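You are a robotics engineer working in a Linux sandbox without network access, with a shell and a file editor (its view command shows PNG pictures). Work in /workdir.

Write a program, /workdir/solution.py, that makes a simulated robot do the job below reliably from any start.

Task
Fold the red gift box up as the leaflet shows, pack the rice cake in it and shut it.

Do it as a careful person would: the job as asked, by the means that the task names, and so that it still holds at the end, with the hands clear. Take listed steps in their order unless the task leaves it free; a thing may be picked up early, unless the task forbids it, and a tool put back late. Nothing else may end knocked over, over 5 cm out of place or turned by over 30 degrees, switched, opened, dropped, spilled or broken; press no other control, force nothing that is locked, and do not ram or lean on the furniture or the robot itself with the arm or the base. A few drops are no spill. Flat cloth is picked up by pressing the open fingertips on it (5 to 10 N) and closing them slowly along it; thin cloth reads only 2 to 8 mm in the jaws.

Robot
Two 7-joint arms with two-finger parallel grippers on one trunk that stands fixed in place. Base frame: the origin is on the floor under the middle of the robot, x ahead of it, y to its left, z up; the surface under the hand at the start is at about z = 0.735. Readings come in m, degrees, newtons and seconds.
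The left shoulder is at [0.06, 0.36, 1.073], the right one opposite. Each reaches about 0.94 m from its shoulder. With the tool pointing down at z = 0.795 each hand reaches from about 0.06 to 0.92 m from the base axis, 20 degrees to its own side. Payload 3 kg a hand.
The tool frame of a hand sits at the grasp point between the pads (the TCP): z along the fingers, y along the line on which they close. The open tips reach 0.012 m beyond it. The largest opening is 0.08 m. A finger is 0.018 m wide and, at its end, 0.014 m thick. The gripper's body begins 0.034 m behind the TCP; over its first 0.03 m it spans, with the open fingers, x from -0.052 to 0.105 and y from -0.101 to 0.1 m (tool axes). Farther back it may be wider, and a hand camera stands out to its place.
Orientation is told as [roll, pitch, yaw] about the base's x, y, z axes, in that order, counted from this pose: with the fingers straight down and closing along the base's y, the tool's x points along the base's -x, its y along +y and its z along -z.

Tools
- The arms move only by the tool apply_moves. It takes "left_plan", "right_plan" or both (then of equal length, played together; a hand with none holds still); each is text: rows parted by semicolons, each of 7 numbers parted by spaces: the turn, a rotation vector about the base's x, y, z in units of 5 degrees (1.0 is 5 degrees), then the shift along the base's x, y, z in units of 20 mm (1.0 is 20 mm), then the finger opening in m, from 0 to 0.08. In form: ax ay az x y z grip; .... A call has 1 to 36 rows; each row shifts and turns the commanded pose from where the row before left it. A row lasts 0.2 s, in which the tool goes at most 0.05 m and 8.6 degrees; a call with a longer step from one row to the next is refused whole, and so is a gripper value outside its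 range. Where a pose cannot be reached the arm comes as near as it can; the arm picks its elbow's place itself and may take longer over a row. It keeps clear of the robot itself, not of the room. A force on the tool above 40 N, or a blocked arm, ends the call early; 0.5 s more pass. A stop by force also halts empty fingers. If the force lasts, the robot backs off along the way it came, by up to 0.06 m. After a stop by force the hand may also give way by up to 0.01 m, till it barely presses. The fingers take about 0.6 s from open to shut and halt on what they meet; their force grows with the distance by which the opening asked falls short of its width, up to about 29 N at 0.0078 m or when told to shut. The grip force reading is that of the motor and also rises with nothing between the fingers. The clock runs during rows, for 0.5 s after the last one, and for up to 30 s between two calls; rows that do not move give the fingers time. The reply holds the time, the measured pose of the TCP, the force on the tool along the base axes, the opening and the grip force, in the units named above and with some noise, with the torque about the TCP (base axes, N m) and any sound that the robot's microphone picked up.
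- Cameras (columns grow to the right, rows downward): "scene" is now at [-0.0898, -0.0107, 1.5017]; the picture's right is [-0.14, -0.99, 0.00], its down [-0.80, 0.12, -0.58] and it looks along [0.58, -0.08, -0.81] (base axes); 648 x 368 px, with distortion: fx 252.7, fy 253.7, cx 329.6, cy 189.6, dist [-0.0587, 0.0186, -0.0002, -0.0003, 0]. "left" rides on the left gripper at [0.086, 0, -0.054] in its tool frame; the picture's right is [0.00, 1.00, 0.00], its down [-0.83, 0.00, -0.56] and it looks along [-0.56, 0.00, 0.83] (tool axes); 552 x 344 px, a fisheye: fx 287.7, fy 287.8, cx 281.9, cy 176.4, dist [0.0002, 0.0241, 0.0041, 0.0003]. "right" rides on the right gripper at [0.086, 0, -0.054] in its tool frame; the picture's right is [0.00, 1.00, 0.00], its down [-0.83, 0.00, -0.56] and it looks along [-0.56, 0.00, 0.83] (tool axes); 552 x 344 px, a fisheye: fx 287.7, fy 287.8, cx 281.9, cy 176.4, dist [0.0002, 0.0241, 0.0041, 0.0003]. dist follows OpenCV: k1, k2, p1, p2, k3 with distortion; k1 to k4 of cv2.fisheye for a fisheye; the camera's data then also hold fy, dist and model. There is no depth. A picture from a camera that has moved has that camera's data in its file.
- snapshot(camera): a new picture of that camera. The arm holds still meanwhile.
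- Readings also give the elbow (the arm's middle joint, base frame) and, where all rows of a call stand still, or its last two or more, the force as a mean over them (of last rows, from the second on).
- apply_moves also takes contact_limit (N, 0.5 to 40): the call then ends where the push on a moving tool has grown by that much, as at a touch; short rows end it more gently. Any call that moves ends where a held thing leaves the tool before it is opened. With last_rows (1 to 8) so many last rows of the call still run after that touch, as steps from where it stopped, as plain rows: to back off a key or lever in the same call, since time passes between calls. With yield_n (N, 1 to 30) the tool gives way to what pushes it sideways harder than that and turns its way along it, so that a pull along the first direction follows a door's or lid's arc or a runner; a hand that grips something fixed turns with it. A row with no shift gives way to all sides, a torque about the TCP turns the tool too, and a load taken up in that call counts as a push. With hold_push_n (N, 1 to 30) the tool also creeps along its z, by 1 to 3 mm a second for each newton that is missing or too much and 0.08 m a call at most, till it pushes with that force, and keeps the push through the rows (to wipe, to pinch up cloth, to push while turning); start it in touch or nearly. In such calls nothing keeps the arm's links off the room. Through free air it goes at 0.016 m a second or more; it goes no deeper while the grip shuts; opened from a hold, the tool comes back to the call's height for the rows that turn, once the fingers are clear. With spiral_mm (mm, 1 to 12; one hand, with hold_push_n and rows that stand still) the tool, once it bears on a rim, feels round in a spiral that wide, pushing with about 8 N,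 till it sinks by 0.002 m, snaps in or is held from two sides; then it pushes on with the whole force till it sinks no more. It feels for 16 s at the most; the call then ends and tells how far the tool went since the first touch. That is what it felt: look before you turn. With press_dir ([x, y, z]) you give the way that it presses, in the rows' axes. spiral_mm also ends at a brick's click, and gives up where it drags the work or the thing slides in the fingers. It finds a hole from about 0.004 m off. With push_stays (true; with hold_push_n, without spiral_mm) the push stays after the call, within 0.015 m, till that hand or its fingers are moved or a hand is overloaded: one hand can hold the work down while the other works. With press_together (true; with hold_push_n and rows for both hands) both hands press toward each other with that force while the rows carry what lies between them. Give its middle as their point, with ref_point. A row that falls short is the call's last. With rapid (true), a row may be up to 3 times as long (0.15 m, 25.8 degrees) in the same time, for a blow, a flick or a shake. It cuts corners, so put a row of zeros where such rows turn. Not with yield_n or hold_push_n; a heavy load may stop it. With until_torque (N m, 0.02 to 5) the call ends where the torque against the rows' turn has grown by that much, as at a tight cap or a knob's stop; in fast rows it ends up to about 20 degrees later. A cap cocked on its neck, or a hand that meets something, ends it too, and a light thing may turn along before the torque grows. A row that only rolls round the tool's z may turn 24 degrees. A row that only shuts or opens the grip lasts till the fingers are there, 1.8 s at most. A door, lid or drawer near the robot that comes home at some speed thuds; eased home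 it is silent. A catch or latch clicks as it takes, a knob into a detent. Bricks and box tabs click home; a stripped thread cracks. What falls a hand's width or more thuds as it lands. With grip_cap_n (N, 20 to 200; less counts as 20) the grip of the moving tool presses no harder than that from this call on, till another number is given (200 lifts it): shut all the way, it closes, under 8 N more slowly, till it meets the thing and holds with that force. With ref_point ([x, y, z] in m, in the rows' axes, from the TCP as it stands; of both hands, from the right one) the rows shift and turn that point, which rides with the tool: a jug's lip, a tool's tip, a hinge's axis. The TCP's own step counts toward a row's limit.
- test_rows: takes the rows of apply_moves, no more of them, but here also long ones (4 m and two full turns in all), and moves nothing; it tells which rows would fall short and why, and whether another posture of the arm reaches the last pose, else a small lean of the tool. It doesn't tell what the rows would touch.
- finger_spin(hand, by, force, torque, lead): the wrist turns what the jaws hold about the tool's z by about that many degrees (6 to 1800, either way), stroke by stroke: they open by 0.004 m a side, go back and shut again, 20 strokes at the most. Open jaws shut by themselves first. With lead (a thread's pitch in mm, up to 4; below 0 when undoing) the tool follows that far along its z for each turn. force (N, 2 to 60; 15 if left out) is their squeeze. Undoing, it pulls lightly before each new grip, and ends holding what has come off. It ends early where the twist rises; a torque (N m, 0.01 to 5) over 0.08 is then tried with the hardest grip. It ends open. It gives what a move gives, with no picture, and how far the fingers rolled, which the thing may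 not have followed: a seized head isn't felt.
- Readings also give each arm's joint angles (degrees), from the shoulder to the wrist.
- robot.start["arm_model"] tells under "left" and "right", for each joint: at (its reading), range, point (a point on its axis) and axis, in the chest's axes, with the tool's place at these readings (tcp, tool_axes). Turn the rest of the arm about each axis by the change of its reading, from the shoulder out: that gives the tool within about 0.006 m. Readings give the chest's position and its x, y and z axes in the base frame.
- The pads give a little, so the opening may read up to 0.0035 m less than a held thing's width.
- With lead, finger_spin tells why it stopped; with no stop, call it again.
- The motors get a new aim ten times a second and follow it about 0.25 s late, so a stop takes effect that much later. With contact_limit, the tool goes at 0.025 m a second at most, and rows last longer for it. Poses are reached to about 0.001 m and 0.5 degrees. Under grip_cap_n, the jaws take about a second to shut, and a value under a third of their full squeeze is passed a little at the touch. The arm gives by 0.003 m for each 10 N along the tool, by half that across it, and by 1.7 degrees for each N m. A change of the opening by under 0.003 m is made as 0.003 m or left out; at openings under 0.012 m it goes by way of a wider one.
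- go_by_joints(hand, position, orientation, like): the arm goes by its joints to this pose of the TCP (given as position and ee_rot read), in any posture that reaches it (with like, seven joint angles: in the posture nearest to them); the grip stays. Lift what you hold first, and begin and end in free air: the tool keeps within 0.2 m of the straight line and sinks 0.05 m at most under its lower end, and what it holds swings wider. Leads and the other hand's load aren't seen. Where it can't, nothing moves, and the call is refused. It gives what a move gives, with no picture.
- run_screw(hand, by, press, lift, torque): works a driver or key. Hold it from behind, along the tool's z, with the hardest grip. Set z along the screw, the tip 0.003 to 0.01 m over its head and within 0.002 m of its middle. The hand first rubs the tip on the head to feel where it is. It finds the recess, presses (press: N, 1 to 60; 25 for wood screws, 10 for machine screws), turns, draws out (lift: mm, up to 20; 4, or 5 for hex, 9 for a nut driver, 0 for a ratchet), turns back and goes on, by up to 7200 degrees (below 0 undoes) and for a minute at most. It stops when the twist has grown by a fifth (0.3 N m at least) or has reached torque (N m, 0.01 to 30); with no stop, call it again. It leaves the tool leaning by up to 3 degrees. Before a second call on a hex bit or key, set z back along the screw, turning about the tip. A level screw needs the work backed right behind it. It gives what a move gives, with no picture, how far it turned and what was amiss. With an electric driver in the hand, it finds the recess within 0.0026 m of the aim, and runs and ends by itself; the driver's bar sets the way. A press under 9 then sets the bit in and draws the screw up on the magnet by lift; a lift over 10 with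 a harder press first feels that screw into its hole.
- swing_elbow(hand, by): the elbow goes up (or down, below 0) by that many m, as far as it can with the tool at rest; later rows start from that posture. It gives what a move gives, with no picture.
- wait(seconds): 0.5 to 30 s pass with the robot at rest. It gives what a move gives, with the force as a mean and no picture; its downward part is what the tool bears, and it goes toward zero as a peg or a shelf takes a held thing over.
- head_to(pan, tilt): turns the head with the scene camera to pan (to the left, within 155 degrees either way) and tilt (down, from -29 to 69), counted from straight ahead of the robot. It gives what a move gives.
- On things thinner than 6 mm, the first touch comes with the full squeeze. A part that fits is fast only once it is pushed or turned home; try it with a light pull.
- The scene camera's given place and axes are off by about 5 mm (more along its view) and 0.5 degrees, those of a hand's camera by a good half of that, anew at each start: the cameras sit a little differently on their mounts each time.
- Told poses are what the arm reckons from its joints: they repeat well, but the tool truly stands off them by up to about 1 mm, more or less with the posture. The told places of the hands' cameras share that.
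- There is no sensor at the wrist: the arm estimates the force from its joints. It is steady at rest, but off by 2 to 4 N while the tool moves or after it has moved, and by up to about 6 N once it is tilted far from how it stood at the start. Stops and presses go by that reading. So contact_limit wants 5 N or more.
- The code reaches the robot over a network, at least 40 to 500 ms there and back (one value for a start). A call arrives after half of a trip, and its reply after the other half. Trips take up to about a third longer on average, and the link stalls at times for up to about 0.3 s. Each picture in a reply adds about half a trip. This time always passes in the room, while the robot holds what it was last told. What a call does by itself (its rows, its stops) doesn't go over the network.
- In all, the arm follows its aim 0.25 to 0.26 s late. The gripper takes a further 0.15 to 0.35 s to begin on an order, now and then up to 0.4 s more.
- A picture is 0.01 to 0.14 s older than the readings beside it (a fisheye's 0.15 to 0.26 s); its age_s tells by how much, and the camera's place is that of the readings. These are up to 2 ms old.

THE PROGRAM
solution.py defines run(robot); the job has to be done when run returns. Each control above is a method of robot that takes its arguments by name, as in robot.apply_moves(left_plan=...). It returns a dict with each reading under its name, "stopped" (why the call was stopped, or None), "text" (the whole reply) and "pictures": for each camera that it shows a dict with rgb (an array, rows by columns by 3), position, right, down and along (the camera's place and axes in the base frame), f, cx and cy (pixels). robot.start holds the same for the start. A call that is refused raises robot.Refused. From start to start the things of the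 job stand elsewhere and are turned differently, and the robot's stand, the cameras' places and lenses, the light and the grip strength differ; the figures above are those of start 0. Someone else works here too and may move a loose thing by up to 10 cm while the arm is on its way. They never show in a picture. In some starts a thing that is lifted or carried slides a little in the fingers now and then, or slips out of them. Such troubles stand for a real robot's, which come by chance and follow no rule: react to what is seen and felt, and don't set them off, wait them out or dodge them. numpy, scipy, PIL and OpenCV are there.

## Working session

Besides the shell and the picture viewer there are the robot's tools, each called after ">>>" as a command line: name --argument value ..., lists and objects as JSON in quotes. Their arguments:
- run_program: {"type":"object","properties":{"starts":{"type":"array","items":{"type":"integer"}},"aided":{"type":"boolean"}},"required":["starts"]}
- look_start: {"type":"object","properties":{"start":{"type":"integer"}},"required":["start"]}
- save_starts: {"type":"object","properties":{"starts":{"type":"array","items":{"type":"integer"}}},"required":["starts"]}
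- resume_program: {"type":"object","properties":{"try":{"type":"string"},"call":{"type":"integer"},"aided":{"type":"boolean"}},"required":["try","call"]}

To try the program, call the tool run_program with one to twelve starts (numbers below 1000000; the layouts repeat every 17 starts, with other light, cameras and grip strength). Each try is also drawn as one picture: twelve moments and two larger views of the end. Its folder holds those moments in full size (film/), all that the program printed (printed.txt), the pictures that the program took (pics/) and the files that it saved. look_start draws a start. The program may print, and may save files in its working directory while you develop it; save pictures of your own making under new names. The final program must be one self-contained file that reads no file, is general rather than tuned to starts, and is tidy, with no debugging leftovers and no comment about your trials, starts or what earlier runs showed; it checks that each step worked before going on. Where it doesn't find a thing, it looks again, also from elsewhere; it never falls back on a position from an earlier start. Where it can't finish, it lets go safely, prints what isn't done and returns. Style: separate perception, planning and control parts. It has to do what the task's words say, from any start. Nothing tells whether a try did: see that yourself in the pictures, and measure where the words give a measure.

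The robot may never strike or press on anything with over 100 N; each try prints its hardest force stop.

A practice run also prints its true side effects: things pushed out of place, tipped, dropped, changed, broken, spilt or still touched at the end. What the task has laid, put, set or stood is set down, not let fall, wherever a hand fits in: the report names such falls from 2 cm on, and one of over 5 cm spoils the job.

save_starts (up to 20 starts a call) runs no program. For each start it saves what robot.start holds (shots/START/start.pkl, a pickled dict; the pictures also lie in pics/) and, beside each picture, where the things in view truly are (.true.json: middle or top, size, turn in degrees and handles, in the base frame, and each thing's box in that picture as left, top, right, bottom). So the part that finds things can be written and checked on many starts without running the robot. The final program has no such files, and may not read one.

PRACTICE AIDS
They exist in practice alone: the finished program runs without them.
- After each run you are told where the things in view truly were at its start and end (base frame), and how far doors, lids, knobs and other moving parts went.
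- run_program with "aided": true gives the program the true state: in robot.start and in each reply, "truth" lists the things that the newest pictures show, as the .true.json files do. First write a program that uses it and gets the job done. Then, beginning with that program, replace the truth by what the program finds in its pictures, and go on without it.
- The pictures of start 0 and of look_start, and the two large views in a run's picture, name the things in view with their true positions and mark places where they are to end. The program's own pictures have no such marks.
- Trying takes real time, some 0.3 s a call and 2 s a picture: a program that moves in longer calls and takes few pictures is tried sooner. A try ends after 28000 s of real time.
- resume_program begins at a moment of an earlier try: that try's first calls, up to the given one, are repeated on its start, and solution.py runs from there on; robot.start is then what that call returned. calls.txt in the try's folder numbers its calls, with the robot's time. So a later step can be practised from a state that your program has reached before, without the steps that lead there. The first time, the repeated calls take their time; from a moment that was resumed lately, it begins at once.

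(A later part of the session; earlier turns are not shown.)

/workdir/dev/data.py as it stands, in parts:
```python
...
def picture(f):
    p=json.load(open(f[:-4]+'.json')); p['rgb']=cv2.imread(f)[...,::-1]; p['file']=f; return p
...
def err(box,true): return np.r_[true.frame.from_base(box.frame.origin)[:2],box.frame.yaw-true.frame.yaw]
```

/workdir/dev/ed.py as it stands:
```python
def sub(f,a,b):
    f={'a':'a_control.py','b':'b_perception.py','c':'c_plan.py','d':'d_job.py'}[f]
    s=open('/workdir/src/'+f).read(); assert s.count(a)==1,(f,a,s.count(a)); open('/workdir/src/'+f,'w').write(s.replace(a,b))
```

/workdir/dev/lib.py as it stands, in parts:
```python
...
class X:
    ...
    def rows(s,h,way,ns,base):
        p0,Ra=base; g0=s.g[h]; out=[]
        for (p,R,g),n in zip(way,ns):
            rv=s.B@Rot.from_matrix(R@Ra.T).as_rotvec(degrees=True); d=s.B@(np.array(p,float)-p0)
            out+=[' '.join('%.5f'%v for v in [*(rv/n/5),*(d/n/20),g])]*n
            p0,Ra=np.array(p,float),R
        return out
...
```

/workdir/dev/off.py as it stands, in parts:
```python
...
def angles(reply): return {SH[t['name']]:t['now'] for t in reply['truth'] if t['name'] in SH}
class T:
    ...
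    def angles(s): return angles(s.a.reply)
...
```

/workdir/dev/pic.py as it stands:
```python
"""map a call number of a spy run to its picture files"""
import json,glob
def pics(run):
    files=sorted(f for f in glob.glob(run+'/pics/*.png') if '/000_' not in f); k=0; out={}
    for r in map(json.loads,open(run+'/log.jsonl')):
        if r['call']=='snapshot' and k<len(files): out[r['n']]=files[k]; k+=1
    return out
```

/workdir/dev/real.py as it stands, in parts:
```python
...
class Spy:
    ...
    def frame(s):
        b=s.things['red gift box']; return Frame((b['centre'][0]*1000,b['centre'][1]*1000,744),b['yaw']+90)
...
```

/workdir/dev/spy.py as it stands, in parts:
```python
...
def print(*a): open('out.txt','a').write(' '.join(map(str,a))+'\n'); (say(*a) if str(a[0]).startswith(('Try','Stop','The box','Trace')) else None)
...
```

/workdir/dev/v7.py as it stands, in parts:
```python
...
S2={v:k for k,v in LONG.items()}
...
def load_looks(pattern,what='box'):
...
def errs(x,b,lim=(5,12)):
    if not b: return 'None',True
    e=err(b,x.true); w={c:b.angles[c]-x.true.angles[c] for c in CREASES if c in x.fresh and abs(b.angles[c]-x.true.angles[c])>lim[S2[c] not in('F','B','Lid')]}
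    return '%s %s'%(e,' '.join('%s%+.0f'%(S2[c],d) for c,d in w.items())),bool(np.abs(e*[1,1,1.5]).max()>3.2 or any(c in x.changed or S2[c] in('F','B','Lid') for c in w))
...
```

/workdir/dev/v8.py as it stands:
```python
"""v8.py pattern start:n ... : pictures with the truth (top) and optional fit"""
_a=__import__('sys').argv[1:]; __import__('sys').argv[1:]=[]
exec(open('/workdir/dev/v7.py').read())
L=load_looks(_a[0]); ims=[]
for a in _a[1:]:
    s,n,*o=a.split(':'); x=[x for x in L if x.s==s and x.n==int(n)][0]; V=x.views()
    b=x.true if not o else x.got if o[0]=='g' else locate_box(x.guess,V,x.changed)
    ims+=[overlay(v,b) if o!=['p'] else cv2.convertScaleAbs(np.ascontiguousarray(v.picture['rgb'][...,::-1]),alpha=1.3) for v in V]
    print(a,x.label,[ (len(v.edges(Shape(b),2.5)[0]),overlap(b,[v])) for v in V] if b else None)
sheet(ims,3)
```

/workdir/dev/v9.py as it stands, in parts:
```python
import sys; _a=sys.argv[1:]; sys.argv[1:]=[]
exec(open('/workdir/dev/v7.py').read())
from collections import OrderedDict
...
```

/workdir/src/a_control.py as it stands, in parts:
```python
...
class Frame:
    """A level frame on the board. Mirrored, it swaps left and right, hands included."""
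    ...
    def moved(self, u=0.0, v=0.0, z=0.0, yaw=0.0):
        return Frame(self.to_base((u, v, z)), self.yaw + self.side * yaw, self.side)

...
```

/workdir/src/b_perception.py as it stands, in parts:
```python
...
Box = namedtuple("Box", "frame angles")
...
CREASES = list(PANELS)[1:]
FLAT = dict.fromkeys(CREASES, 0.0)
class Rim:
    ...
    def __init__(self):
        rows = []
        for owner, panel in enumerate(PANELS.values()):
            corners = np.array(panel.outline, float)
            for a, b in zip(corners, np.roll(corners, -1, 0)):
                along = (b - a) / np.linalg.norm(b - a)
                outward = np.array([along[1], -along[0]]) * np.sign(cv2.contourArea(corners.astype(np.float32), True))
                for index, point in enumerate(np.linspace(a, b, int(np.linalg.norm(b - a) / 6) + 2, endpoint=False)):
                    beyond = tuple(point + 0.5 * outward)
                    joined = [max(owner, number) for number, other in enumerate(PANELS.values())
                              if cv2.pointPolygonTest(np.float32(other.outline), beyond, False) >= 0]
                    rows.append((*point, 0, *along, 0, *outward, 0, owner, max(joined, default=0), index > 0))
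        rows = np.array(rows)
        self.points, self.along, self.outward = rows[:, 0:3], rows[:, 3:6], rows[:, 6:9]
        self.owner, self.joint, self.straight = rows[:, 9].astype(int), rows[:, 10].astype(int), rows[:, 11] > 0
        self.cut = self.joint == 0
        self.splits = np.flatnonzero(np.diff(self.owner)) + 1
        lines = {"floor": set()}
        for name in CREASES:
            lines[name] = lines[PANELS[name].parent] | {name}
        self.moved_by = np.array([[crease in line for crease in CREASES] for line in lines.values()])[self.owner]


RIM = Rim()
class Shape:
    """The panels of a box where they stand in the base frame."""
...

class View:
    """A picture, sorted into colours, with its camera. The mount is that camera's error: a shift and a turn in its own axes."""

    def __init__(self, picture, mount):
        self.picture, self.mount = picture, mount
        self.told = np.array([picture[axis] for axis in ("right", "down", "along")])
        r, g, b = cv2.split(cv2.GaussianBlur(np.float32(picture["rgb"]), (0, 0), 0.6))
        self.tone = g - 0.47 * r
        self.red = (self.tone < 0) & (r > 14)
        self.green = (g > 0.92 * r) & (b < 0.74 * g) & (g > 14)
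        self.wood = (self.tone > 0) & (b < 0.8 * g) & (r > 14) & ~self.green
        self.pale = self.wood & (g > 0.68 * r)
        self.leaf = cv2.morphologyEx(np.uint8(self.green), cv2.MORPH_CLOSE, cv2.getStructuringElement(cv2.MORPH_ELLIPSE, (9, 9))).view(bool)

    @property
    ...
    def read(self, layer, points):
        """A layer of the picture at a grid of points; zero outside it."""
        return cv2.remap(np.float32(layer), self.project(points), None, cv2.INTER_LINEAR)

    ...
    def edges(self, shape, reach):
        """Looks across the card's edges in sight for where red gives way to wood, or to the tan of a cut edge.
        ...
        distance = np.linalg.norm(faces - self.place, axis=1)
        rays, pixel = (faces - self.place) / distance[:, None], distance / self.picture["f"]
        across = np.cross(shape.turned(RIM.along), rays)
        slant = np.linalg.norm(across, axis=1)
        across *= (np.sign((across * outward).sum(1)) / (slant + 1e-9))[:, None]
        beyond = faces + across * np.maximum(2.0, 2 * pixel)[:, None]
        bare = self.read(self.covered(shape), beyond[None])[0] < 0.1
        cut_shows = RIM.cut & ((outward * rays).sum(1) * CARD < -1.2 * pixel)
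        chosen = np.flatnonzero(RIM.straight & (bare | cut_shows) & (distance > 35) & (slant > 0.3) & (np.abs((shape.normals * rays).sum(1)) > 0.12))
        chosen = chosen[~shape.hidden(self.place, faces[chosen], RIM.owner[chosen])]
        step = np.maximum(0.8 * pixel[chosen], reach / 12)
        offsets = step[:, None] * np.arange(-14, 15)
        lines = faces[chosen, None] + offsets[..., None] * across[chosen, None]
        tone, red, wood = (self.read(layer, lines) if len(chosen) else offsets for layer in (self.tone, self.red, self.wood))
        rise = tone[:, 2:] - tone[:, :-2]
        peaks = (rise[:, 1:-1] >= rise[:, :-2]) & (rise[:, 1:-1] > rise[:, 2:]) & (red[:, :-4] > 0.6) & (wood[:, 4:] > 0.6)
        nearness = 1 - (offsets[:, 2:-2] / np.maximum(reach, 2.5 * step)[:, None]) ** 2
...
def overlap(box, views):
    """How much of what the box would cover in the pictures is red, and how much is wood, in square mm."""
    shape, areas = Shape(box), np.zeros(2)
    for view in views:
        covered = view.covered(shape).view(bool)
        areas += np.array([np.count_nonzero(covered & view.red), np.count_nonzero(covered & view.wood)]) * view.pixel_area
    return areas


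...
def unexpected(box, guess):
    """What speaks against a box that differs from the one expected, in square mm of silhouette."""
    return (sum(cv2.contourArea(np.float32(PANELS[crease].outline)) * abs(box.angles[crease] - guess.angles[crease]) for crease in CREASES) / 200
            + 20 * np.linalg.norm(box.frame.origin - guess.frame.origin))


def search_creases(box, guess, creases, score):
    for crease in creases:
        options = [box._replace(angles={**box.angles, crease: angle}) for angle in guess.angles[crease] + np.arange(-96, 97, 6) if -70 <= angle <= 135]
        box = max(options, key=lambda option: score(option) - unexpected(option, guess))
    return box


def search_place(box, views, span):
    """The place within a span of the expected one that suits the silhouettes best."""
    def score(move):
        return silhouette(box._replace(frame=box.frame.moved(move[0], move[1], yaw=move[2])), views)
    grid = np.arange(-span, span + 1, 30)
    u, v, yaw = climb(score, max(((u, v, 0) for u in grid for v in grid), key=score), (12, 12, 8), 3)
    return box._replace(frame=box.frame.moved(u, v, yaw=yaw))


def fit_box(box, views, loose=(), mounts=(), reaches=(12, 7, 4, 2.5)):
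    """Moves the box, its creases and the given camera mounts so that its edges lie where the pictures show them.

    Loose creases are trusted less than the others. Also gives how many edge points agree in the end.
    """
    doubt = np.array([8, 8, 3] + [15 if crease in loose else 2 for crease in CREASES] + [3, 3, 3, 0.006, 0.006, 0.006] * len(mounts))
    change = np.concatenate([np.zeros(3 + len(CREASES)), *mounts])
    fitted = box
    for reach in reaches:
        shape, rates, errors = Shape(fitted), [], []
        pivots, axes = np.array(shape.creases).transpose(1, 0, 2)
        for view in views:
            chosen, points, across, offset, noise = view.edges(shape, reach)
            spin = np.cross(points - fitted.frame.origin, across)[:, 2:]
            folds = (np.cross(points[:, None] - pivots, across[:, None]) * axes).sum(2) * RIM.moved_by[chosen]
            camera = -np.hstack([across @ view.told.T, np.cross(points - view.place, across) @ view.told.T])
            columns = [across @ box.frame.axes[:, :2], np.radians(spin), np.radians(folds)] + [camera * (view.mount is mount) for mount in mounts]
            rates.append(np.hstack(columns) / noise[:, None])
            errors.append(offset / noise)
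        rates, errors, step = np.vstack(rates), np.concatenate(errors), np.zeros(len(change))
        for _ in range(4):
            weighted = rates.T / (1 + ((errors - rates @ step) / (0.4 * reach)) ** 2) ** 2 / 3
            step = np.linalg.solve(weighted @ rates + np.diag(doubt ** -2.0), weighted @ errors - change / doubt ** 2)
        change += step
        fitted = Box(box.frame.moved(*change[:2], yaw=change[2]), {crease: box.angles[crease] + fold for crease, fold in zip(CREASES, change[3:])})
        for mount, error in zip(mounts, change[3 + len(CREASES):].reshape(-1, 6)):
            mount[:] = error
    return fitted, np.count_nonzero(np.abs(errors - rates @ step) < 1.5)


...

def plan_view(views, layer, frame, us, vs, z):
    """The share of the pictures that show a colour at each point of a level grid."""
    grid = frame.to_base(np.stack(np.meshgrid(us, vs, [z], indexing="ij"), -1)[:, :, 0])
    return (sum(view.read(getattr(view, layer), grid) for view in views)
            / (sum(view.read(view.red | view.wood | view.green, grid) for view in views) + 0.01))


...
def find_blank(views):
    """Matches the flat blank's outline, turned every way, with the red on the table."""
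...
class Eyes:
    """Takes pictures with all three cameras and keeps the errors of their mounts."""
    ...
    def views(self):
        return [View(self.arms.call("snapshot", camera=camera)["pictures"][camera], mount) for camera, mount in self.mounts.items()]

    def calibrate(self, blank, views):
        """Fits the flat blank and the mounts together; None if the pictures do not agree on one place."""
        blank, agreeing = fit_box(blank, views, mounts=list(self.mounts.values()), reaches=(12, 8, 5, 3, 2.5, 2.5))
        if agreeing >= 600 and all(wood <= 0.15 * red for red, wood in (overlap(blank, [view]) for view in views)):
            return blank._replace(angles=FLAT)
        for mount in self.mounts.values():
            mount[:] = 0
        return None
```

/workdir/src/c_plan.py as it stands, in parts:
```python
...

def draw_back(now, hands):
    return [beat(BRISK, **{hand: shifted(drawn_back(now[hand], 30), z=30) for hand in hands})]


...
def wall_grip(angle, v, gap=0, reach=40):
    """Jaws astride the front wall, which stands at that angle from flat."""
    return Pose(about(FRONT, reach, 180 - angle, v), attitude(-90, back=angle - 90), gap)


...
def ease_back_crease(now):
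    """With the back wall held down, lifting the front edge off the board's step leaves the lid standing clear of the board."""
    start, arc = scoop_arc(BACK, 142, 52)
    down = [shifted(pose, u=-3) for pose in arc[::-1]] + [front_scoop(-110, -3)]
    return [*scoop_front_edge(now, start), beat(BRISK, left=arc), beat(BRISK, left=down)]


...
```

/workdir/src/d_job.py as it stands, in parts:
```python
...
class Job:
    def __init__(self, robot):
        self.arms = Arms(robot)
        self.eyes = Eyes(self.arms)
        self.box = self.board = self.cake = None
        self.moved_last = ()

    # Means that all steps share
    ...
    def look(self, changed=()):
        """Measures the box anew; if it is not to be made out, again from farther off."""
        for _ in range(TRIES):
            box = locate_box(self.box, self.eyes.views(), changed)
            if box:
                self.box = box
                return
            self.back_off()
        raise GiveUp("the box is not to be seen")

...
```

View /workdir/dev/a.png

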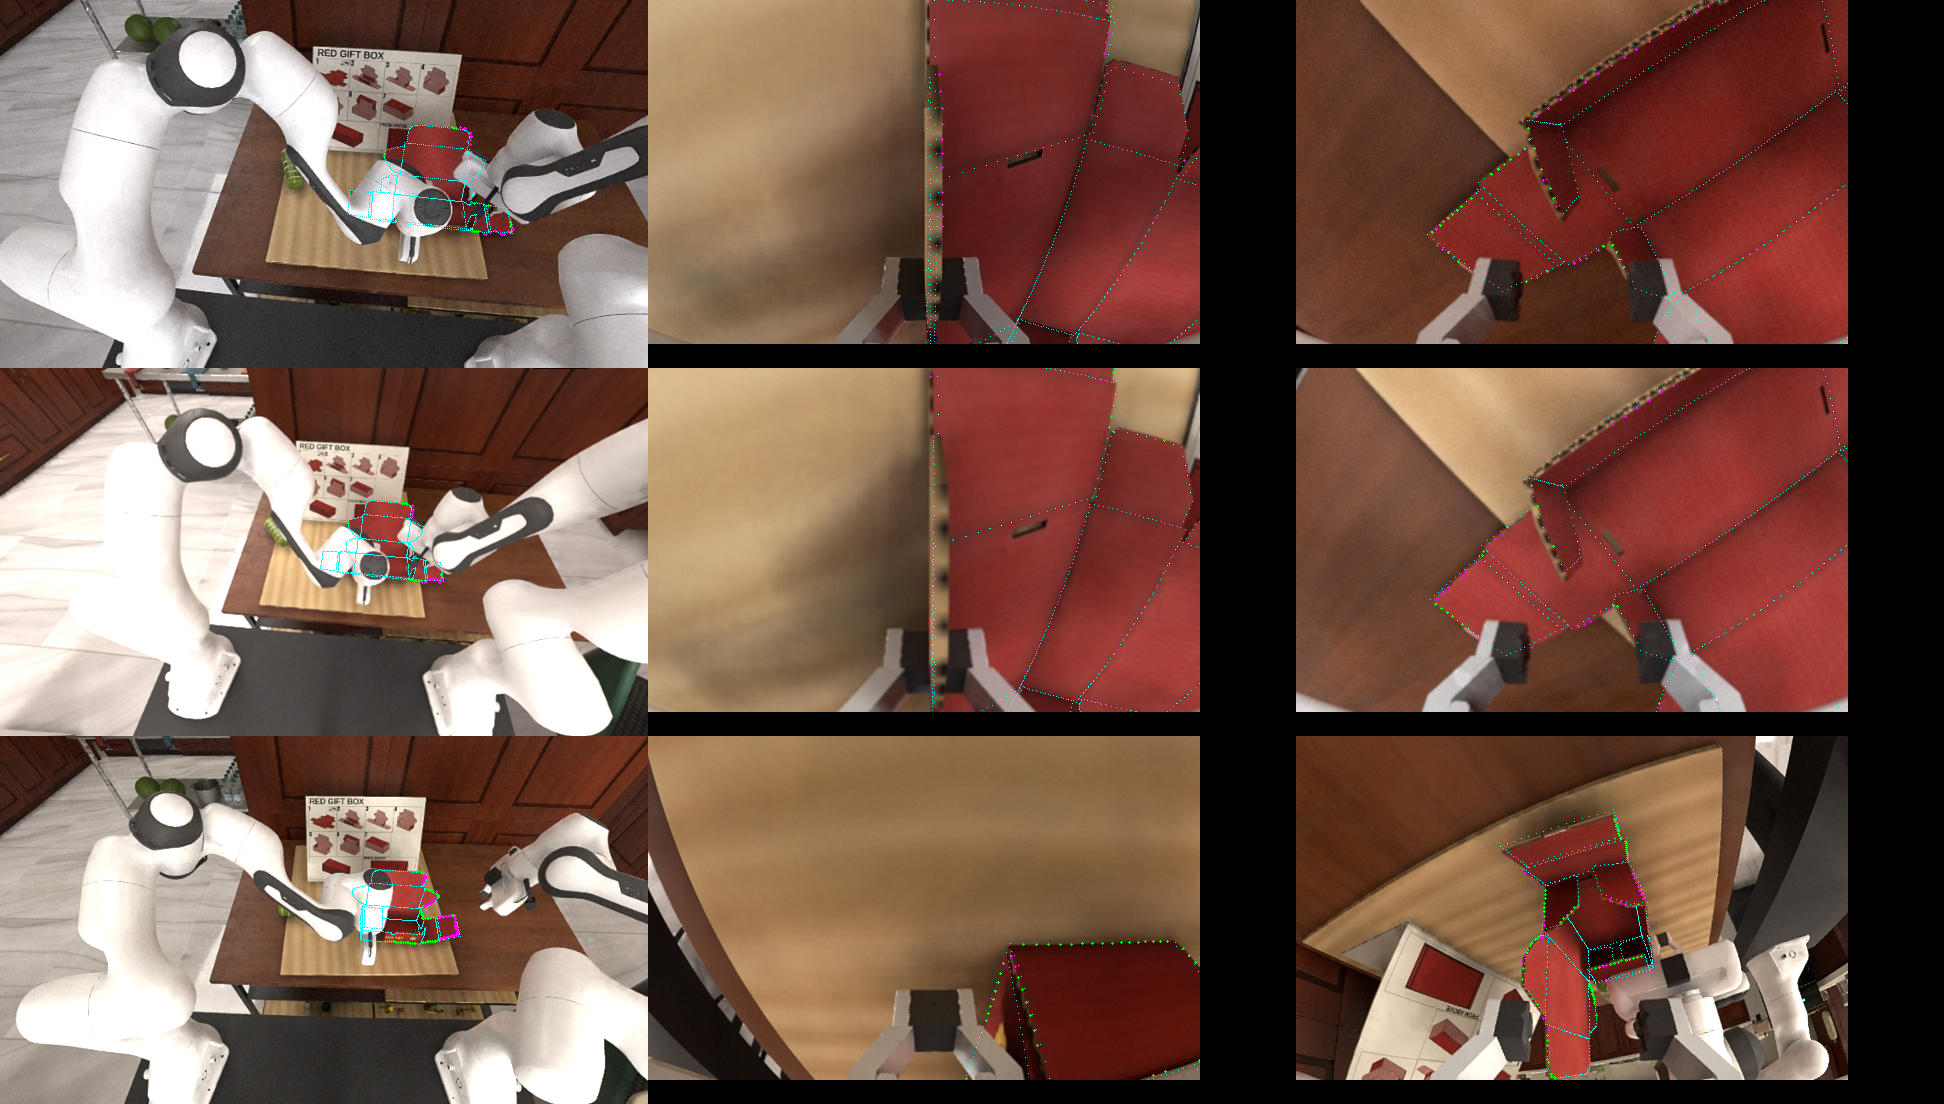

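```bash
cd /workdir; export OMP_NUM_THREADS=1 OPENBLAS_NUM_THREADS=1; grep -h calibrate runs/036*/out.txt | cut -c1-150; cat dev/off.py; cat > dev/w1.py <<'E'
import sys; _a=sys.argv[1:]; sys.argv[1:]=[]
exec(open('/workdir/dev/v7.py').read())
L=[x for x in load_looks('036*') if x.s not in('0','15','7') and x.label not in('park~','draw_back')]
EDGE=np.cumsum(~RIM.straight)
def fit2(box,views,loose,changed,P,reaches=(7,4,2.5,2.5)):
    mounts=[v.mount for v in views]
    doubt=np.array([P['pos'],P['pos'],P['yaw']]+[P['ch'] if c in changed else P['loose'] if c in loose else 2 for c in CREASES]+([P['m']]*3+[P['m']/500]*3)*3)
    change=np.zeros(len(doubt)); fitted=box; m0=[m.copy() for m in mounts]
    for reach in reaches:
        shape,rates,errors,worth=Shape(fitted),[],[],[]
        pivots,axes=np.array(shape.creases).transpose(1,0,2)
        for view in views:
            chosen,points,across,offset,noise=view.edges(shape,reach)
            rays=points-view.place; d=np.linalg.norm(rays,axis=1); keep=(np.abs((shape.normals[chosen]*rays).sum(1))>P['on']*d)&(d>P['near'])
            chosen,points,across,offset,noise=(a[keep] for a in(chosen,points,across,offset,noise))
            spin=np.cross(points-fitted.frame.origin,across)[:,2:]
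            folds=(np.cross(points[:,None]-pivots,across[:,None])*axes).sum(2)*RIM.moved_by[chosen]
            camera=-np.hstack([across@view.told.T,np.cross(points-view.place,across)@view.told.T])
            columns=[across@box.frame.axes[:,:2],np.radians(spin),np.radians(folds)]+[camera*(view.mount is m) for m in mounts]
            rates.append(np.hstack(columns)/noise[:,None]); errors.append(offset/noise)
            worth.append(1/(P['k0']+np.bincount(EDGE[chosen],minlength=200)[EDGE[chosen]]/P['k']))
        rates,errors,step,worth=np.vstack(rates),np.concatenate(errors),np.zeros(len(change)),np.concatenate(worth)
        for _ in range(4):
            weighted=rates.T*worth/(1+((errors-rates@step)/(P['rob']*reach))**2)**2
            step=np.linalg.solve(weighted@rates+np.diag(doubt**-2.0),weighted@errors-change/doubt**2)
        change+=step
        fitted=Box(box.frame.moved(*change[:2],yaw=change[2]),{c:box.angles[c]+f for c,f in zip(CREASES,change[3:])})
        for m,a,e in zip(mounts,m0,change[3+len(CREASES):].reshape(-1,6)): m[:]=a+e
    for m,a in zip(mounts,m0): m[:]=a
    return fitted
base=dict(pos=8,yaw=3,ch=15,loose=15,m=1e-3,on=.12,near=35,k0=3,k=1e9,rob=.4)
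sets=eval(_a[0]); R=[[] for _ in sets]; rng=np.random.default_rng(0)
for x in L:
    V=x.views(); g=x.guess
    t=x.true; g=Box(t.frame.moved(*rng.normal(0,2.5,2),yaw=rng.normal(0,1)),{c:(t.angles[c]+rng.normal(0,4 if c in x.changed else 2.5 if 8<abs(t.angles[c])<80 else 1)) if c in x.fresh else g.angles[c] for c in CREASES})
    loose=[c for c in CREASES if 8<abs(g.angles[c])<80]
    for r,s in zip(R,sets):
        b=fit2(g,V,loose,x.changed,{**base,**s}); r.append([*err(b,x.true),*[b.angles[c]-x.true.angles[c] for c in('front wall','back wall','lid')],max([b.angles[c]-x.true.angles[c] for c in x.changed]+[0],key=abs)])
np.set_printoptions(precision=2,suppress=True,linewidth=200)
for r,s in zip(R,sets): r=np.array(r); print(s,'\n   mean',r.mean(0),'rms',np.sqrt((r**2).mean(0)),'max',np.abs(r).max(0).round(1))
E
(time python3 dev/w1.py "[{},dict(k0=1,k=2),dict(k0=1,k=2,on=.25),dict(k0=1,k=2,m=.8)]" > dev/o1.txt) 2>&1 | grep real &  python3 dev/w1.py "[dict(k0=1,k=2,pos=3,yaw=1.5,ch=6,loose=3),dict(k0=1,k=2,pos=3,yaw=1.5,ch=6,loose=3,m=.8,on=.2),dict(k0=1,k=2,pos=3,yaw=1.5,ch=6,loose=3,m=.8,on=.2,rob=.6),dict(k0=1,k=4,pos=3,yaw=1.5,ch=6,loose=3,m=.8,on=.2,near=60)]" > dev/o2.txt; wait; cat dev/o1.txt dev/o2.txt
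```

```text
    calibrate 14 [-0.  0.  0.] [ 1. -1.  0. -2.  4. -4.] [ 2. -0. -3.  1.  1.  1.] [ 1. -2.  5. -3.  2. -2.]
    calibrate 14 [-0. -0.  1.] [ 3. -2.  7. -1.  3. -1.] [-1.  2.  5. -1. -1. -1.] [ 4. -1.  1. -2. -1. -2.]
    calibrate 13 [-0. -0. -0.] [-0. -3.  0. -1.  1. -5.] [1. 2. 2. 0. 3. 1.] [ 2.  1.  3.  1. -3. -3.]
    calibrate 13 [ 0. -1. -0.] [ 2. -1.  4. -0.  3. -3.] [ 3.  1. -1. -0.  2. -1.] [-0.  1. -2. -2. -0. -3.]
    calibrate 13 [0. 2. 1.] [ 2. -3.  4.  0.  3.  1.] [-1.  2. -1. -1.  1. -1.] [-1. -3.  6. -1.  2. -4.]
    calibrate 13 [-1. -1. -0.] [ 3. -2.  7.  3.  2. -3.] [-3. -2.  0. -2.  2. -0.] [ 2. -2.  2. -1.  2. -2.]
    calibrate 13 [-0. -1. -0.] [ 1. -2.  5. -2.  1.  1.] [ 0. -1.  4. -2.  5.  0.] [ 1. -2.  4.  1.  0. -2.]
    calibrate 13 [ 0.  0. -0.] [ 2. -2. -2.  1.  3. -9.] [-2.  0.  4. -2. -2.  2.] [ 1.  1.  2. -1. -3.  3.]
    calibrate 14 [ 1. -1. -0.] [-1. -2.  7. -3. -3.  3.] [-2.  2.  2.  1. -0. -4.] [-0.  2.  1. -3. -1. -4.]
    calibrate 13 [ 0.  1. -1.] [ 0. -1.  1. -1.  0.  3.] [-1.  1.  1. -1. -1. -1.] [ 3.  0.  5.  3.  1. -3.]
    calibrate 14 [-1. -1. -0.] [ 1. -0.  1. -0.  1. -0.] [-0. -1.  9.  0.  2.  2.] [-1. -0.  0. -1. -2.  0.]
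    calibrate 13 [ 0. -1.  0.] [ 0. -1. -1.  1. -0.  1.] [ 3.  0. -3.  2.  1.  3.] [ 1.  1.  8. -1. -0.  1.]
import sys,time,pickle,os; sys.path.insert(0,'/workdir/dev')
from model import Model,LONG
import numpy as np
np.set_printoptions(precision=0,suppress=True,linewidth=200)
for f in sorted(os.listdir('/workdir/src')):
    if f.endswith('.py'): exec(compile(open('/workdir/src/'+f).read(),f,'exec'))
SH={'red gift box '+v:k for k,v in LONG.items()}
def truth_frame(reply):
    b=[t for t in reply['truth'] if t['name']=='red gift box'][0]
    return Frame((b['centre'][0]*1000,b['centre'][1]*1000,744),b['yaw']+90)
def angles(reply): return {SH[t['name']]:t['now'] for t in reply['truth'] if t['name'] in SH}
class T:
    def __init__(s,start,verbose=True,**kw):
        s.r=Model(start,**kw); s.a=Arms(s.r); s.f0=s.f=truth_frame(s.a.reply); s.pics=[]; s.verbose=verbose; s.start=start; s.flags={}; s.tot={}; s.errs=''
        def wrap(am):
            def w(**k):
                r=am(**k)
                for k,v in s.r.log.items(): s.acc[k]=(min if k[0]=='!' and 'reach' not in k else max)(s.acc.get(k,v),v)
                return r
            return w
        s.r.apply_moves=wrap(s.r.apply_moves); s.r.go_by_joints=wrap(s.r.go_by_joints); s.r.swing_elbow=wrap(s.r.swing_elbow); s.acc={}
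    def now(s,f): return s.a.aimed(f)
    def angles(s): return angles(s.a.reply)
    def cake(s): return [t for t in s.a.reply['truth'] if t['name']=='rice cake'][0]
    def loc(s): s.f=truth_frame(s.a.reply)
    def do(s,plan,*args,side=1,film=None,views=((90,8),(35,35)),each=False,**kw):
        f=s.f.mirrored(side); beats=plan(s.now(f),*args) if 'now' in plan.__code__.co_varnames[:1] else plan(*args)
        cuts=list(range(len(beats)+1)) if each is True else [0,*(each or []),len(beats)]
        for i,j in zip(cuts,cuts[1:]):
            bs=beats[i:j]
            was=s.acc; A0=angles(s.a.reply); s.acc={}; s.r.film=bool(film); s.r.frames=[]; err=''
            try: s.a.play(f,bs,**{**kw,'later':beats[j:]+list(kw.get('later',[]))})
            except Trouble as e: err=' TROUBLE '+str(e)
            g=truth_frame(s.a.reply); A=angles(s.a.reply); s.errs+=' STOP'*bool(err); s.tot={k:max(s.tot.get(k,0),s.acc.get(k,0)) for k in {*s.tot,*s.acc}}
            s.flags[plan.__name__+str(side)]=' '.join('%s=%.0f'%kv for kv in sorted(s.acc.items()) if kv[0][0] in '!H')+err
            if s.verbose: print('%s%s t=%.0f d%s y%.1f t%d | %s | %s%s'%(plan.__name__,'.%d'%i if each else '',s.a.reply['time_s'],s.f.from_base(g.origin)[:2],g.yaw-s.f.yaw,s.a.reply['truth'][0]['tilt'],' '.join('%s=%.0f'%kv for kv in A.items() if abs(kv[1]-A0[kv[0]])>1.5),' '.join('%s=%.0f'%kv for kv in sorted(s.acc.items()) if kv[0][0] in '!H' or kv[1]>0.5 and (re.search('[LR](tip|sha|bod|bla|cam|sta|l7)|cake',kv[0]) or kv[1]>6) and not(kv[0] in was and abs(was[kv[0]]-kv[1])<5 and kv[1]>1)),err))
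            if film and s.r.frames:
                F=s.r.frames
                for k in (np.linspace(0,len(F)-1,film+1)[1:] if isinstance(film,int) else [min(k,len(F)-1) for k in film]):
                    im=np.vstack([s.r.view(F[int(k)],*v,W=330,H=260,scale=750) for v in views]); cv2.putText(im,'%s %d'%(plan.__name__[:12],k),(2,12),0,0.45,(0,0,0)); s.pics.append(im)
    def sheet(s,n=5,name='a'):
        P=s.pics+[s.pics[0]*0]*(-len(s.pics)%n); cv2.imwrite('/workdir/dev/%s.png'%name,np.vstack([np.hstack(P[i:i+n]) for i in range(0,len(P),n)])); s.pics=[]
    def save(s,n): pickle.dump((s.r.state(),s.a.aim,s.a.reply,s.f.origin,s.f.yaw),open('/tmp/st_%s_%d.pkl'%(n,s.start),'wb'))
    def load(s,n):
        st,s.a.aim,s.a.reply,o,y=pickle.load(open('/tmp/st_%s_%d.pkl'%(n,s.start),'rb')); s.r.restore(st); s.f=Frame(o,y)
    def snap(s,*c): pass
    def mu(s,m):
        for i,n in enumerate(s.r.gn):
            if n[1:4] in('tip','pad','sha'): s.r.m.geom_friction[i,0]=m
    def sweep(s,state,fn,keys,errs=((0,0),(3,0),(-3,0),(0,3),(0,-3)),mus=(0.6,1.5),watch=''):
        out=[]
        for m in mus:
            line=[]
            for e in errs:
                s.load(state); s.mu(m); f0=s.f; s.f=s.f.moved(*e); v=s.verbose; s.verbose=False; s.tot={}; s.errs=''; fn(); s.verbose=v
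                g=truth_frame(s.a.reply); A=angles(s.a.reply)
                big=max([(v,k) for k,v in s.tot.items() if k[0]!='!' and re.search(watch,k)] or [(0,'')])
                line.append('%s d%s t%d %s=%.0f%s'%(','.join('%.0f'%A[k] for k in keys.split()),f0.from_base(g.origin)[:2],s.a.reply['truth'][0]['tilt'],big[1],big[0],s.errs))
            print('  mu',m,' | '.join(line))
import re
real	1m5.279s
{} 
   mean [0.56 0.05 0.14 0.09 0.17 0.07 0.11] rms [1.03 1.2  0.42 1.6  1.64 1.23 2.1 ] max [ 2.8  3.9  1.4  6.2 11.5  7.7  9. ]
{'k0': 1, 'k': 2} 
   mean [0.37 0.12 0.13 0.28 0.01 0.33 0.31] rms [0.92 1.2  0.42 1.56 1.66 1.29 1.97] max [ 3.1  4.   1.4  6.8 11.9  4.7  8.9]
{'k0': 1, 'k': 2, 'on': 0.25} 
   mean [ 0.39  0.11  0.15  0.37 -0.08  0.36  0.35] rms [0.97 1.21 0.43 1.73 1.69 1.29 2.01] max [ 3.1  4.6  1.4  8.1 11.9  4.4  8.7]
{'k0': 1, 'k': 2, 'm': 0.8} 
   mean [ 0.34  0.08  0.12  0.25 -0.03  0.28  0.29] rms [0.91 1.14 0.39 1.49 1.45 1.2  1.74] max [ 2.9  5.   1.2  8.6 12.4  4.   8. ]
{'k0': 1, 'k': 2, 'pos': 3, 'yaw': 1.5, 'ch': 6, 'loose': 3} 
   mean [ 0.34  0.11  0.11  0.29 -0.13  0.31  0.36] rms [0.87 1.08 0.4  1.49 1.18 1.23 1.73] max [3.1 3.9 1.4 6.8 4.9 4.2 7. ]
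{'k0': 1, 'k': 2, 'pos': 3, 'yaw': 1.5, 'ch': 6, 'loose': 3, 'm': 0.8, 'on': 0.2} 
   mean [ 0.29  0.11  0.1   0.3  -0.14  0.24  0.31] rms [0.86 0.99 0.37 1.35 1.13 1.15 1.79] max [3.3 3.5 1.3 6.2 4.8 4.4 8.4]
{'k0': 1, 'k': 2, 'pos': 3, 'yaw': 1.5, 'ch': 6, 'loose': 3, 'm': 0.8, 'on': 0.2, 'rob': 0.6} 
   mean [ 0.32  0.14  0.11  0.36 -0.11  0.3   0.34] rms [0.89 0.95 0.37 1.22 1.08 1.2  1.58] max [3.5 3.6 1.3 5.5 5.  4.  7.9]
{'k0': 1, 'k': 4, 'pos': 3, 'yaw': 1.5, 'ch': 6, 'loose': 3, 'm': 0.8, 'on': 0.2, 'near': 60} 
   mean [ 0.33  0.11  0.11  0.28 -0.16  0.18  0.28] rms [0.88 0.98 0.37 1.26 1.11 1.08 1.74] max [3.3 3.6 1.3 5.5 6.5 4.3 8.1]
```

```bash
cd /workdir; export OMP_NUM_THREADS=1 OPENBLAS_NUM_THREADS=1; python3 dev/v8.py '036*' 10:217 9:202 10:182
```

```text
10:217 park~ [(107, array([11451.,  3886.])), (42, array([3566.,  713.])), (80, array([3630.,  476.]))]
9:202 park~ [(108, array([11872.,  4579.])), (117, array([3025.,  691.])), (121, array([3094.,  609.]))]
10:182 set_lid~ [(95, array([22541.,  3997.])), (86, array([4660.,  527.])), (51, array([9228., 7147.]))]
```

View /workdir/dev/a.png

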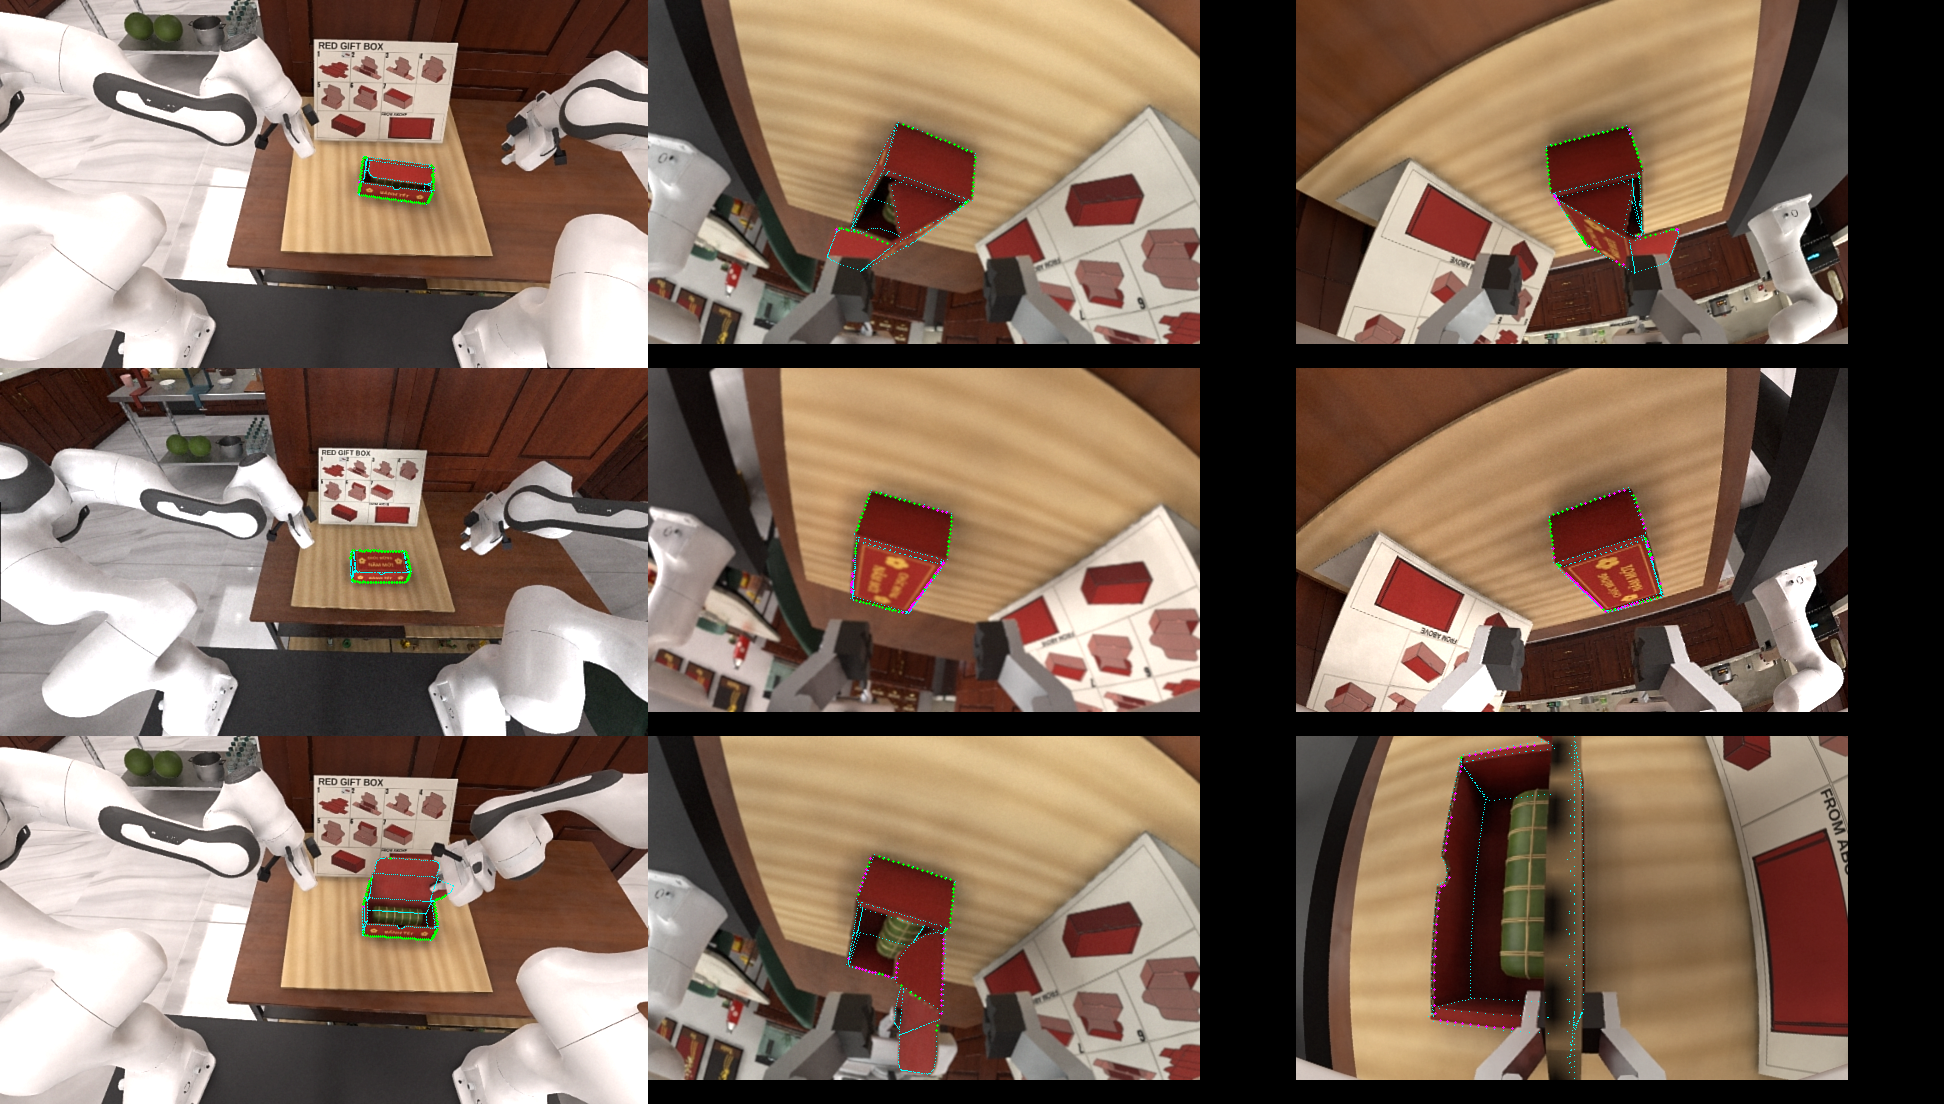

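```bash
cd /workdir; export OMP_NUM_THREADS=1 OPENBLAS_NUM_THREADS=1; rm -rf dev/src_bak2; cp -r src dev/src_bak2; cat > /tmp/e.py <<'E'
exec(open('/workdir/dev/ed.py').read())
sub('b','''        self.cut = self.joint == 0
''','''        self.cut, self.edge = self.joint == 0, np.cumsum(~self.straight)
''')
sub('b','''class View:
    """A picture''','''def closed(layer, size):
    """The layer with its narrow gaps filled."""
    return cv2.morphologyEx(np.uint8(layer), cv2.MORPH_CLOSE, cv2.getStructuringElement(cv2.MORPH_ELLIPSE, (size, size))).view(bool)


class View:
    """A picture''')
sub('b','''        self.leaf = cv2.morphologyEx(np.uint8(self.green), cv2.MORPH_CLOSE, cv2.getStructuringElement(cv2.MORPH_ELLIPSE, (9, 9))).view(bool)
''','''        self.leaf = closed(self.green, 9)  # with the strings round it
        self.card = closed(self.red, 7)  # with the gold print on it
        self.ground = self.wood & ~self.card
''')
sub('b','''(np.abs((shape.normals * rays).sum(1)) > 0.12))''','''(np.abs((shape.normals * rays).sum(1)) > 0.18))''')
sub('b','''np.count_nonzero(covered & view.red), np.count_nonzero(covered & view.wood)]''','''np.count_nonzero(covered & view.card), np.count_nonzero(covered & view.ground)]''')
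s=open('src/b_perception.py').read()
a=s.index('def search_creases'); b=s.index('def search_place')
s=s[:a]+'''def search_creases(box, creases, score):
    for crease in creases:
        box = max((box._replace(angles={**box.angles, crease: angle}) for angle in box.angles[crease] + np.arange(-96, 97, 6) if -70 <= angle <= 135), key=score)
    return box


'''+s[b:]
a=s.index('def fit_box'); b=s.index('def plan_view')
s=s[:a]+'''def fit_box(box, views, doubts, reaches, mounts=()):
    """Moves the box, its creases and the given camera mounts so that its edges lie where the pictures show them.

    The doubts tell how far u, v, yaw and each crease may be off. Also gives how many edge points agree in the end.
    """
    doubt = np.array([*doubts] + [3, 3, 3, 0.006, 0.006, 0.006] * len(mounts))
    change = np.concatenate([np.zeros(len(doubts)), *mounts])
    fitted = box
    for reach in reaches:
        shape, rates, errors, crowds = Shape(fitted), [], [], []
        pivots, axes = np.array(shape.creases).transpose(1, 0, 2)
        for view in views:
            chosen, points, across, offset, noise = view.edges(shape, reach)
            spin = np.cross(points - fitted.frame.origin, across)[:, 2:]
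            folds = (np.cross(points[:, None] - pivots, across[:, None]) * axes).sum(2) * RIM.moved_by[chosen]
            camera = -np.hstack([across @ view.told.T, np.cross(points - view.place, across) @ view.told.T])
            columns = [across @ box.frame.axes[:, :2], np.radians(spin), np.radians(folds)] + [camera * (view.mount is mount) for mount in mounts]
            rates.append(np.hstack(columns) / noise[:, None])
            errors.append(offset / noise)
            crowds.append(np.bincount(RIM.edge[chosen])[RIM.edge[chosen]])
        rates, errors, step = np.vstack(rates), np.concatenate(errors), np.zeros(len(change))
        worth = 1 / (1 + np.concatenate(crowds) / CROWD)  # the points of one edge err together
        for _ in range(4):
            weighted = rates.T * worth / (1 + ((errors - rates @ step) / (ROB * reach)) ** 2) ** 2
            step = np.linalg.solve(weighted @ rates + np.diag(doubt ** -2.0), weighted @ errors - change / doubt ** 2)
        change += step
        fitted = Box(box.frame.moved(*change[:2], yaw=change[2]), {crease: box.angles[crease] + fold for crease, fold in zip(CREASES, change[3:])})
        for mount, error in zip(mounts, change[len(doubts):].reshape(-1, 6)):
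            mount[:] = error
    return fitted, np.count_nonzero(np.abs(errors - rates @ step) < 1.5)
CROWD,ROB=3,0.55


def locate_box(guess, views, changed, before):
    """The box at or near its expected place, with the changed creases measured anew; None if the pictures do not bear it out.

    Next to the expected angles, the likeliest are those from before the last step.
    """
    undone = guess._replace(angles=before)
    clear = [view for view in views if np.linalg.norm(Shape(guess).middle - view.place, axis=1).min() > 50]
    doubts = [3, 3, 1.5] + [6 if crease in changed else 3 if 8 < abs(guess.angles[crease]) < 80 else 2 for crease in CREASES]

    def merit(measure):
        return lambda box: measure(box, clear) - min(unexpected(box, guess), unexpected(box, undone) + 400)

    def fitted(box):
        return fit_box(box, views, doubts, (10, 6, 4, 2.5))[0]
    rough = search_creases(guess, changed, merit(silhouette))
    fits = [fitted(guess), fitted(rough)]
    for span in (0, 120):
        moved = search_creases(search_place(rough, clear, span), changed, merit(silhouette))
        fits += [fitted(moved), fitted(moved._replace(angles=before))]
        box, agreeing = fit_box(search_creases(max(fits, key=merit(likeness)), changed, merit(likeness)), views, doubts, (5, 3.5, 2.5))
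        red, wood = overlap(box, clear)
        if agreeing >= 30 and wood < 0.25 * red:
            return box
    return None


'''+s[b:]
s=s.replace("fit_box(blank, views, mounts=list(self.mounts.values()), reaches=(12, 8, 5, 3, 2.5, 2.5))","fit_box(blank, views, [8, 8, 3] + [2] * len(CREASES), (12, 8, 5, 3, 2.5, 2.5), list(self.mounts.values()))")
open('src/b_perception.py','w').write(s)
sub('d','''        self.box = self.board = self.cake = None
''','''        self.box = self.board = self.cake = None
        self.seen = FLAT
''')
sub('d','''            box = locate_box(self.box, self.eyes.views(), changed)
            if box:
                self.box = box
''','''            box = locate_box(self.box, self.eyes.views(), changed, self.seen)
            if box:
                self.box, self.seen = box, box.angles
''')
E
python3 /tmp/e.py; cat > dev/w2.py <<'E'
"""w2.py pattern starts [overrides]: replays all box looks in a chain, with a new calibration"""
import sys; _a=sys.argv[1:]; sys.argv[1:]=[]
exec(open('/workdir/dev/v7.py').read())
if len(_a)>2: exec(_a[2])
ALL=load_looks(_a[0]); rows=[]; np.set_printoptions(precision=1,suppress=True,linewidth=200)
for s in _a[1].split(','):
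    L=[x for x in ALL if x.s==s]; run=L[0].run; P=pics(run); out=open(run+'/out.txt').read()
    n=int(re.search(r'calibrate (\d+)',out)[1]); ns=[k for k in sorted(P) if k<=n][-6:]; E=Eyes(None); V=[View(picture(P[k]),E.mounts[P[k][:-4].split('_')[-1]]) for k in ns]
    blank=E.calibrate(find_blank(V),V); assert blank
    helped={int(m) for m in re.findall(r'look (\d+).*ASSIST',out)}
    used=mine=None
    for x in L:
        x.mounts=E.mounts; g=x.guess; before=FLAT
        if used:
            before=mine.angles; A={c:mine.angles[c] if abs(g.angles[c]-used.angles[c])<1e-6 else g.angles[c] for c in CREASES}
            g=Box(g.frame if x.label=='carry' else Frame(g.frame.origin+mine.frame.origin-used.frame.origin,g.frame.yaw+mine.frame.yaw-used.frame.yaw),A)
        t0=time.process_time(); b=locate_box(g,x.views(),x.changed,before); dt=time.process_time()-t0
        t,bad=errs(x,b)
        if bad: print(s,x.n,x.label[:20],[S2[c] for c in x.changed],'got',t,'| guess',errs(x,g)[0])
        if b: rows.append([*err(b,x.true),*[b.angles[c]-x.true.angles[c] for c in('front wall','back wall','lid')],max([b.angles[c]-x.true.angles[c] for c in x.changed]+[0],key=abs),dt])
        used=x.got if x.n not in helped else x.true._replace(angles={c:a if c in x.fresh else (x.got or x.guess).angles[c] for c,a in x.true.angles.items()})
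        if not used: used=x.guess
        mine=b or g
r=np.array(rows); print(len(r),'mean',r.mean(0),'rms',np.sqrt((r**2).mean(0)),'max',np.abs(r).max(0))
E
(time python3 dev/w2.py '036*' 2,4,6,9,10,0 > dev/o1.txt) 2>&1 | grep real & python3 dev/w2.py '036*' 11,12,13,14,7,15 > dev/o2.txt; wait; cat dev/o1.txt dev/o2.txt
```

```text
real	2m18.888s
2 44 carry [] got [ 4.  -3.5  0.7]  | guess [ 1. -1.  0.] 
2 52 fold_ear ['rfe'] got [1.9 0.5 0.2] B+6 | guess [ 1.4 -0.   0.5] 
2 66 fold_ear~ ['lfe'] got [-0.9 -0.6 -0.3] B+6 | guess [ 0.3 -0.2  0.1] 
10 217 park~ ['Lid'] got [ 0.2 -1.   0.1] Lid+46 T+39 | guess [-11.6  -5.5   5.6] Lid+44 T+42
0 50 draw_back ['F', 'B', 'Lid'] got [-0.1  0.5  0.5] F+22 B-15 | guess [-2.8 -0.9  1. ] B-14
0 58 draw_back ['F', 'B', 'Lid'] got [-0.1  0.1  0.2] F+23 B-16 | guess [-1.1 -0.5  0.5] F+22 B-16
150 mean [ 0.5 -0.4  0.1  1.  -0.2  1.   1.   0.9] rms [1.  1.  0.5 3.  2.2 4.2 4.9 1. ] max [ 4.   3.5  2.  23.3 15.7 46.4 46.4  2.7]
12 205 park~ ['Lid'] got [ 0.4 -1.3 -0.4] Lid+48 T+37 | guess [-11.6  -1.7   3.8] Lid+44 T+39
13 45 fold_ear ['rbe'] got [3.8 3.6 0.1]  | guess [ 1.5 -0.8  1. ] B+9
14 40 carry [] got [ 2.9 -5.1  0.3]  | guess [ 1. -1.  0.] 
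14 70 set_gap~ ['B'] got [ 0.9 -0.6 -0.1] B+6 | guess [-0.4 -0.8  0.3] 
7 67 draw_back ['F', 'B', 'Lid'] got [ 0.9 -1.5 -0.4] F+19 | guess [ 0.   0.5 -0.6] 
15 24 draw_back ['F', 'B', 'Lid'] got [-1.  -1.8  0.7] F+9 | guess [ 0.5 -1.7  0.9] F+6
15 29 draw_back ['F', 'B', 'Lid'] got [-0.9 -0.8  0.2] F+9 | guess [-0.  -1.8  0.7] F+9
122 mean [ 0.7 -0.1  0.3  1.   0.3  0.5  1.3  1. ] rms [1.1 1.4 0.5 2.7 1.5 4.6 5.2 1.1] max [ 3.8  5.1  2.  18.7  5.5 47.6 47.6  2.8]
```

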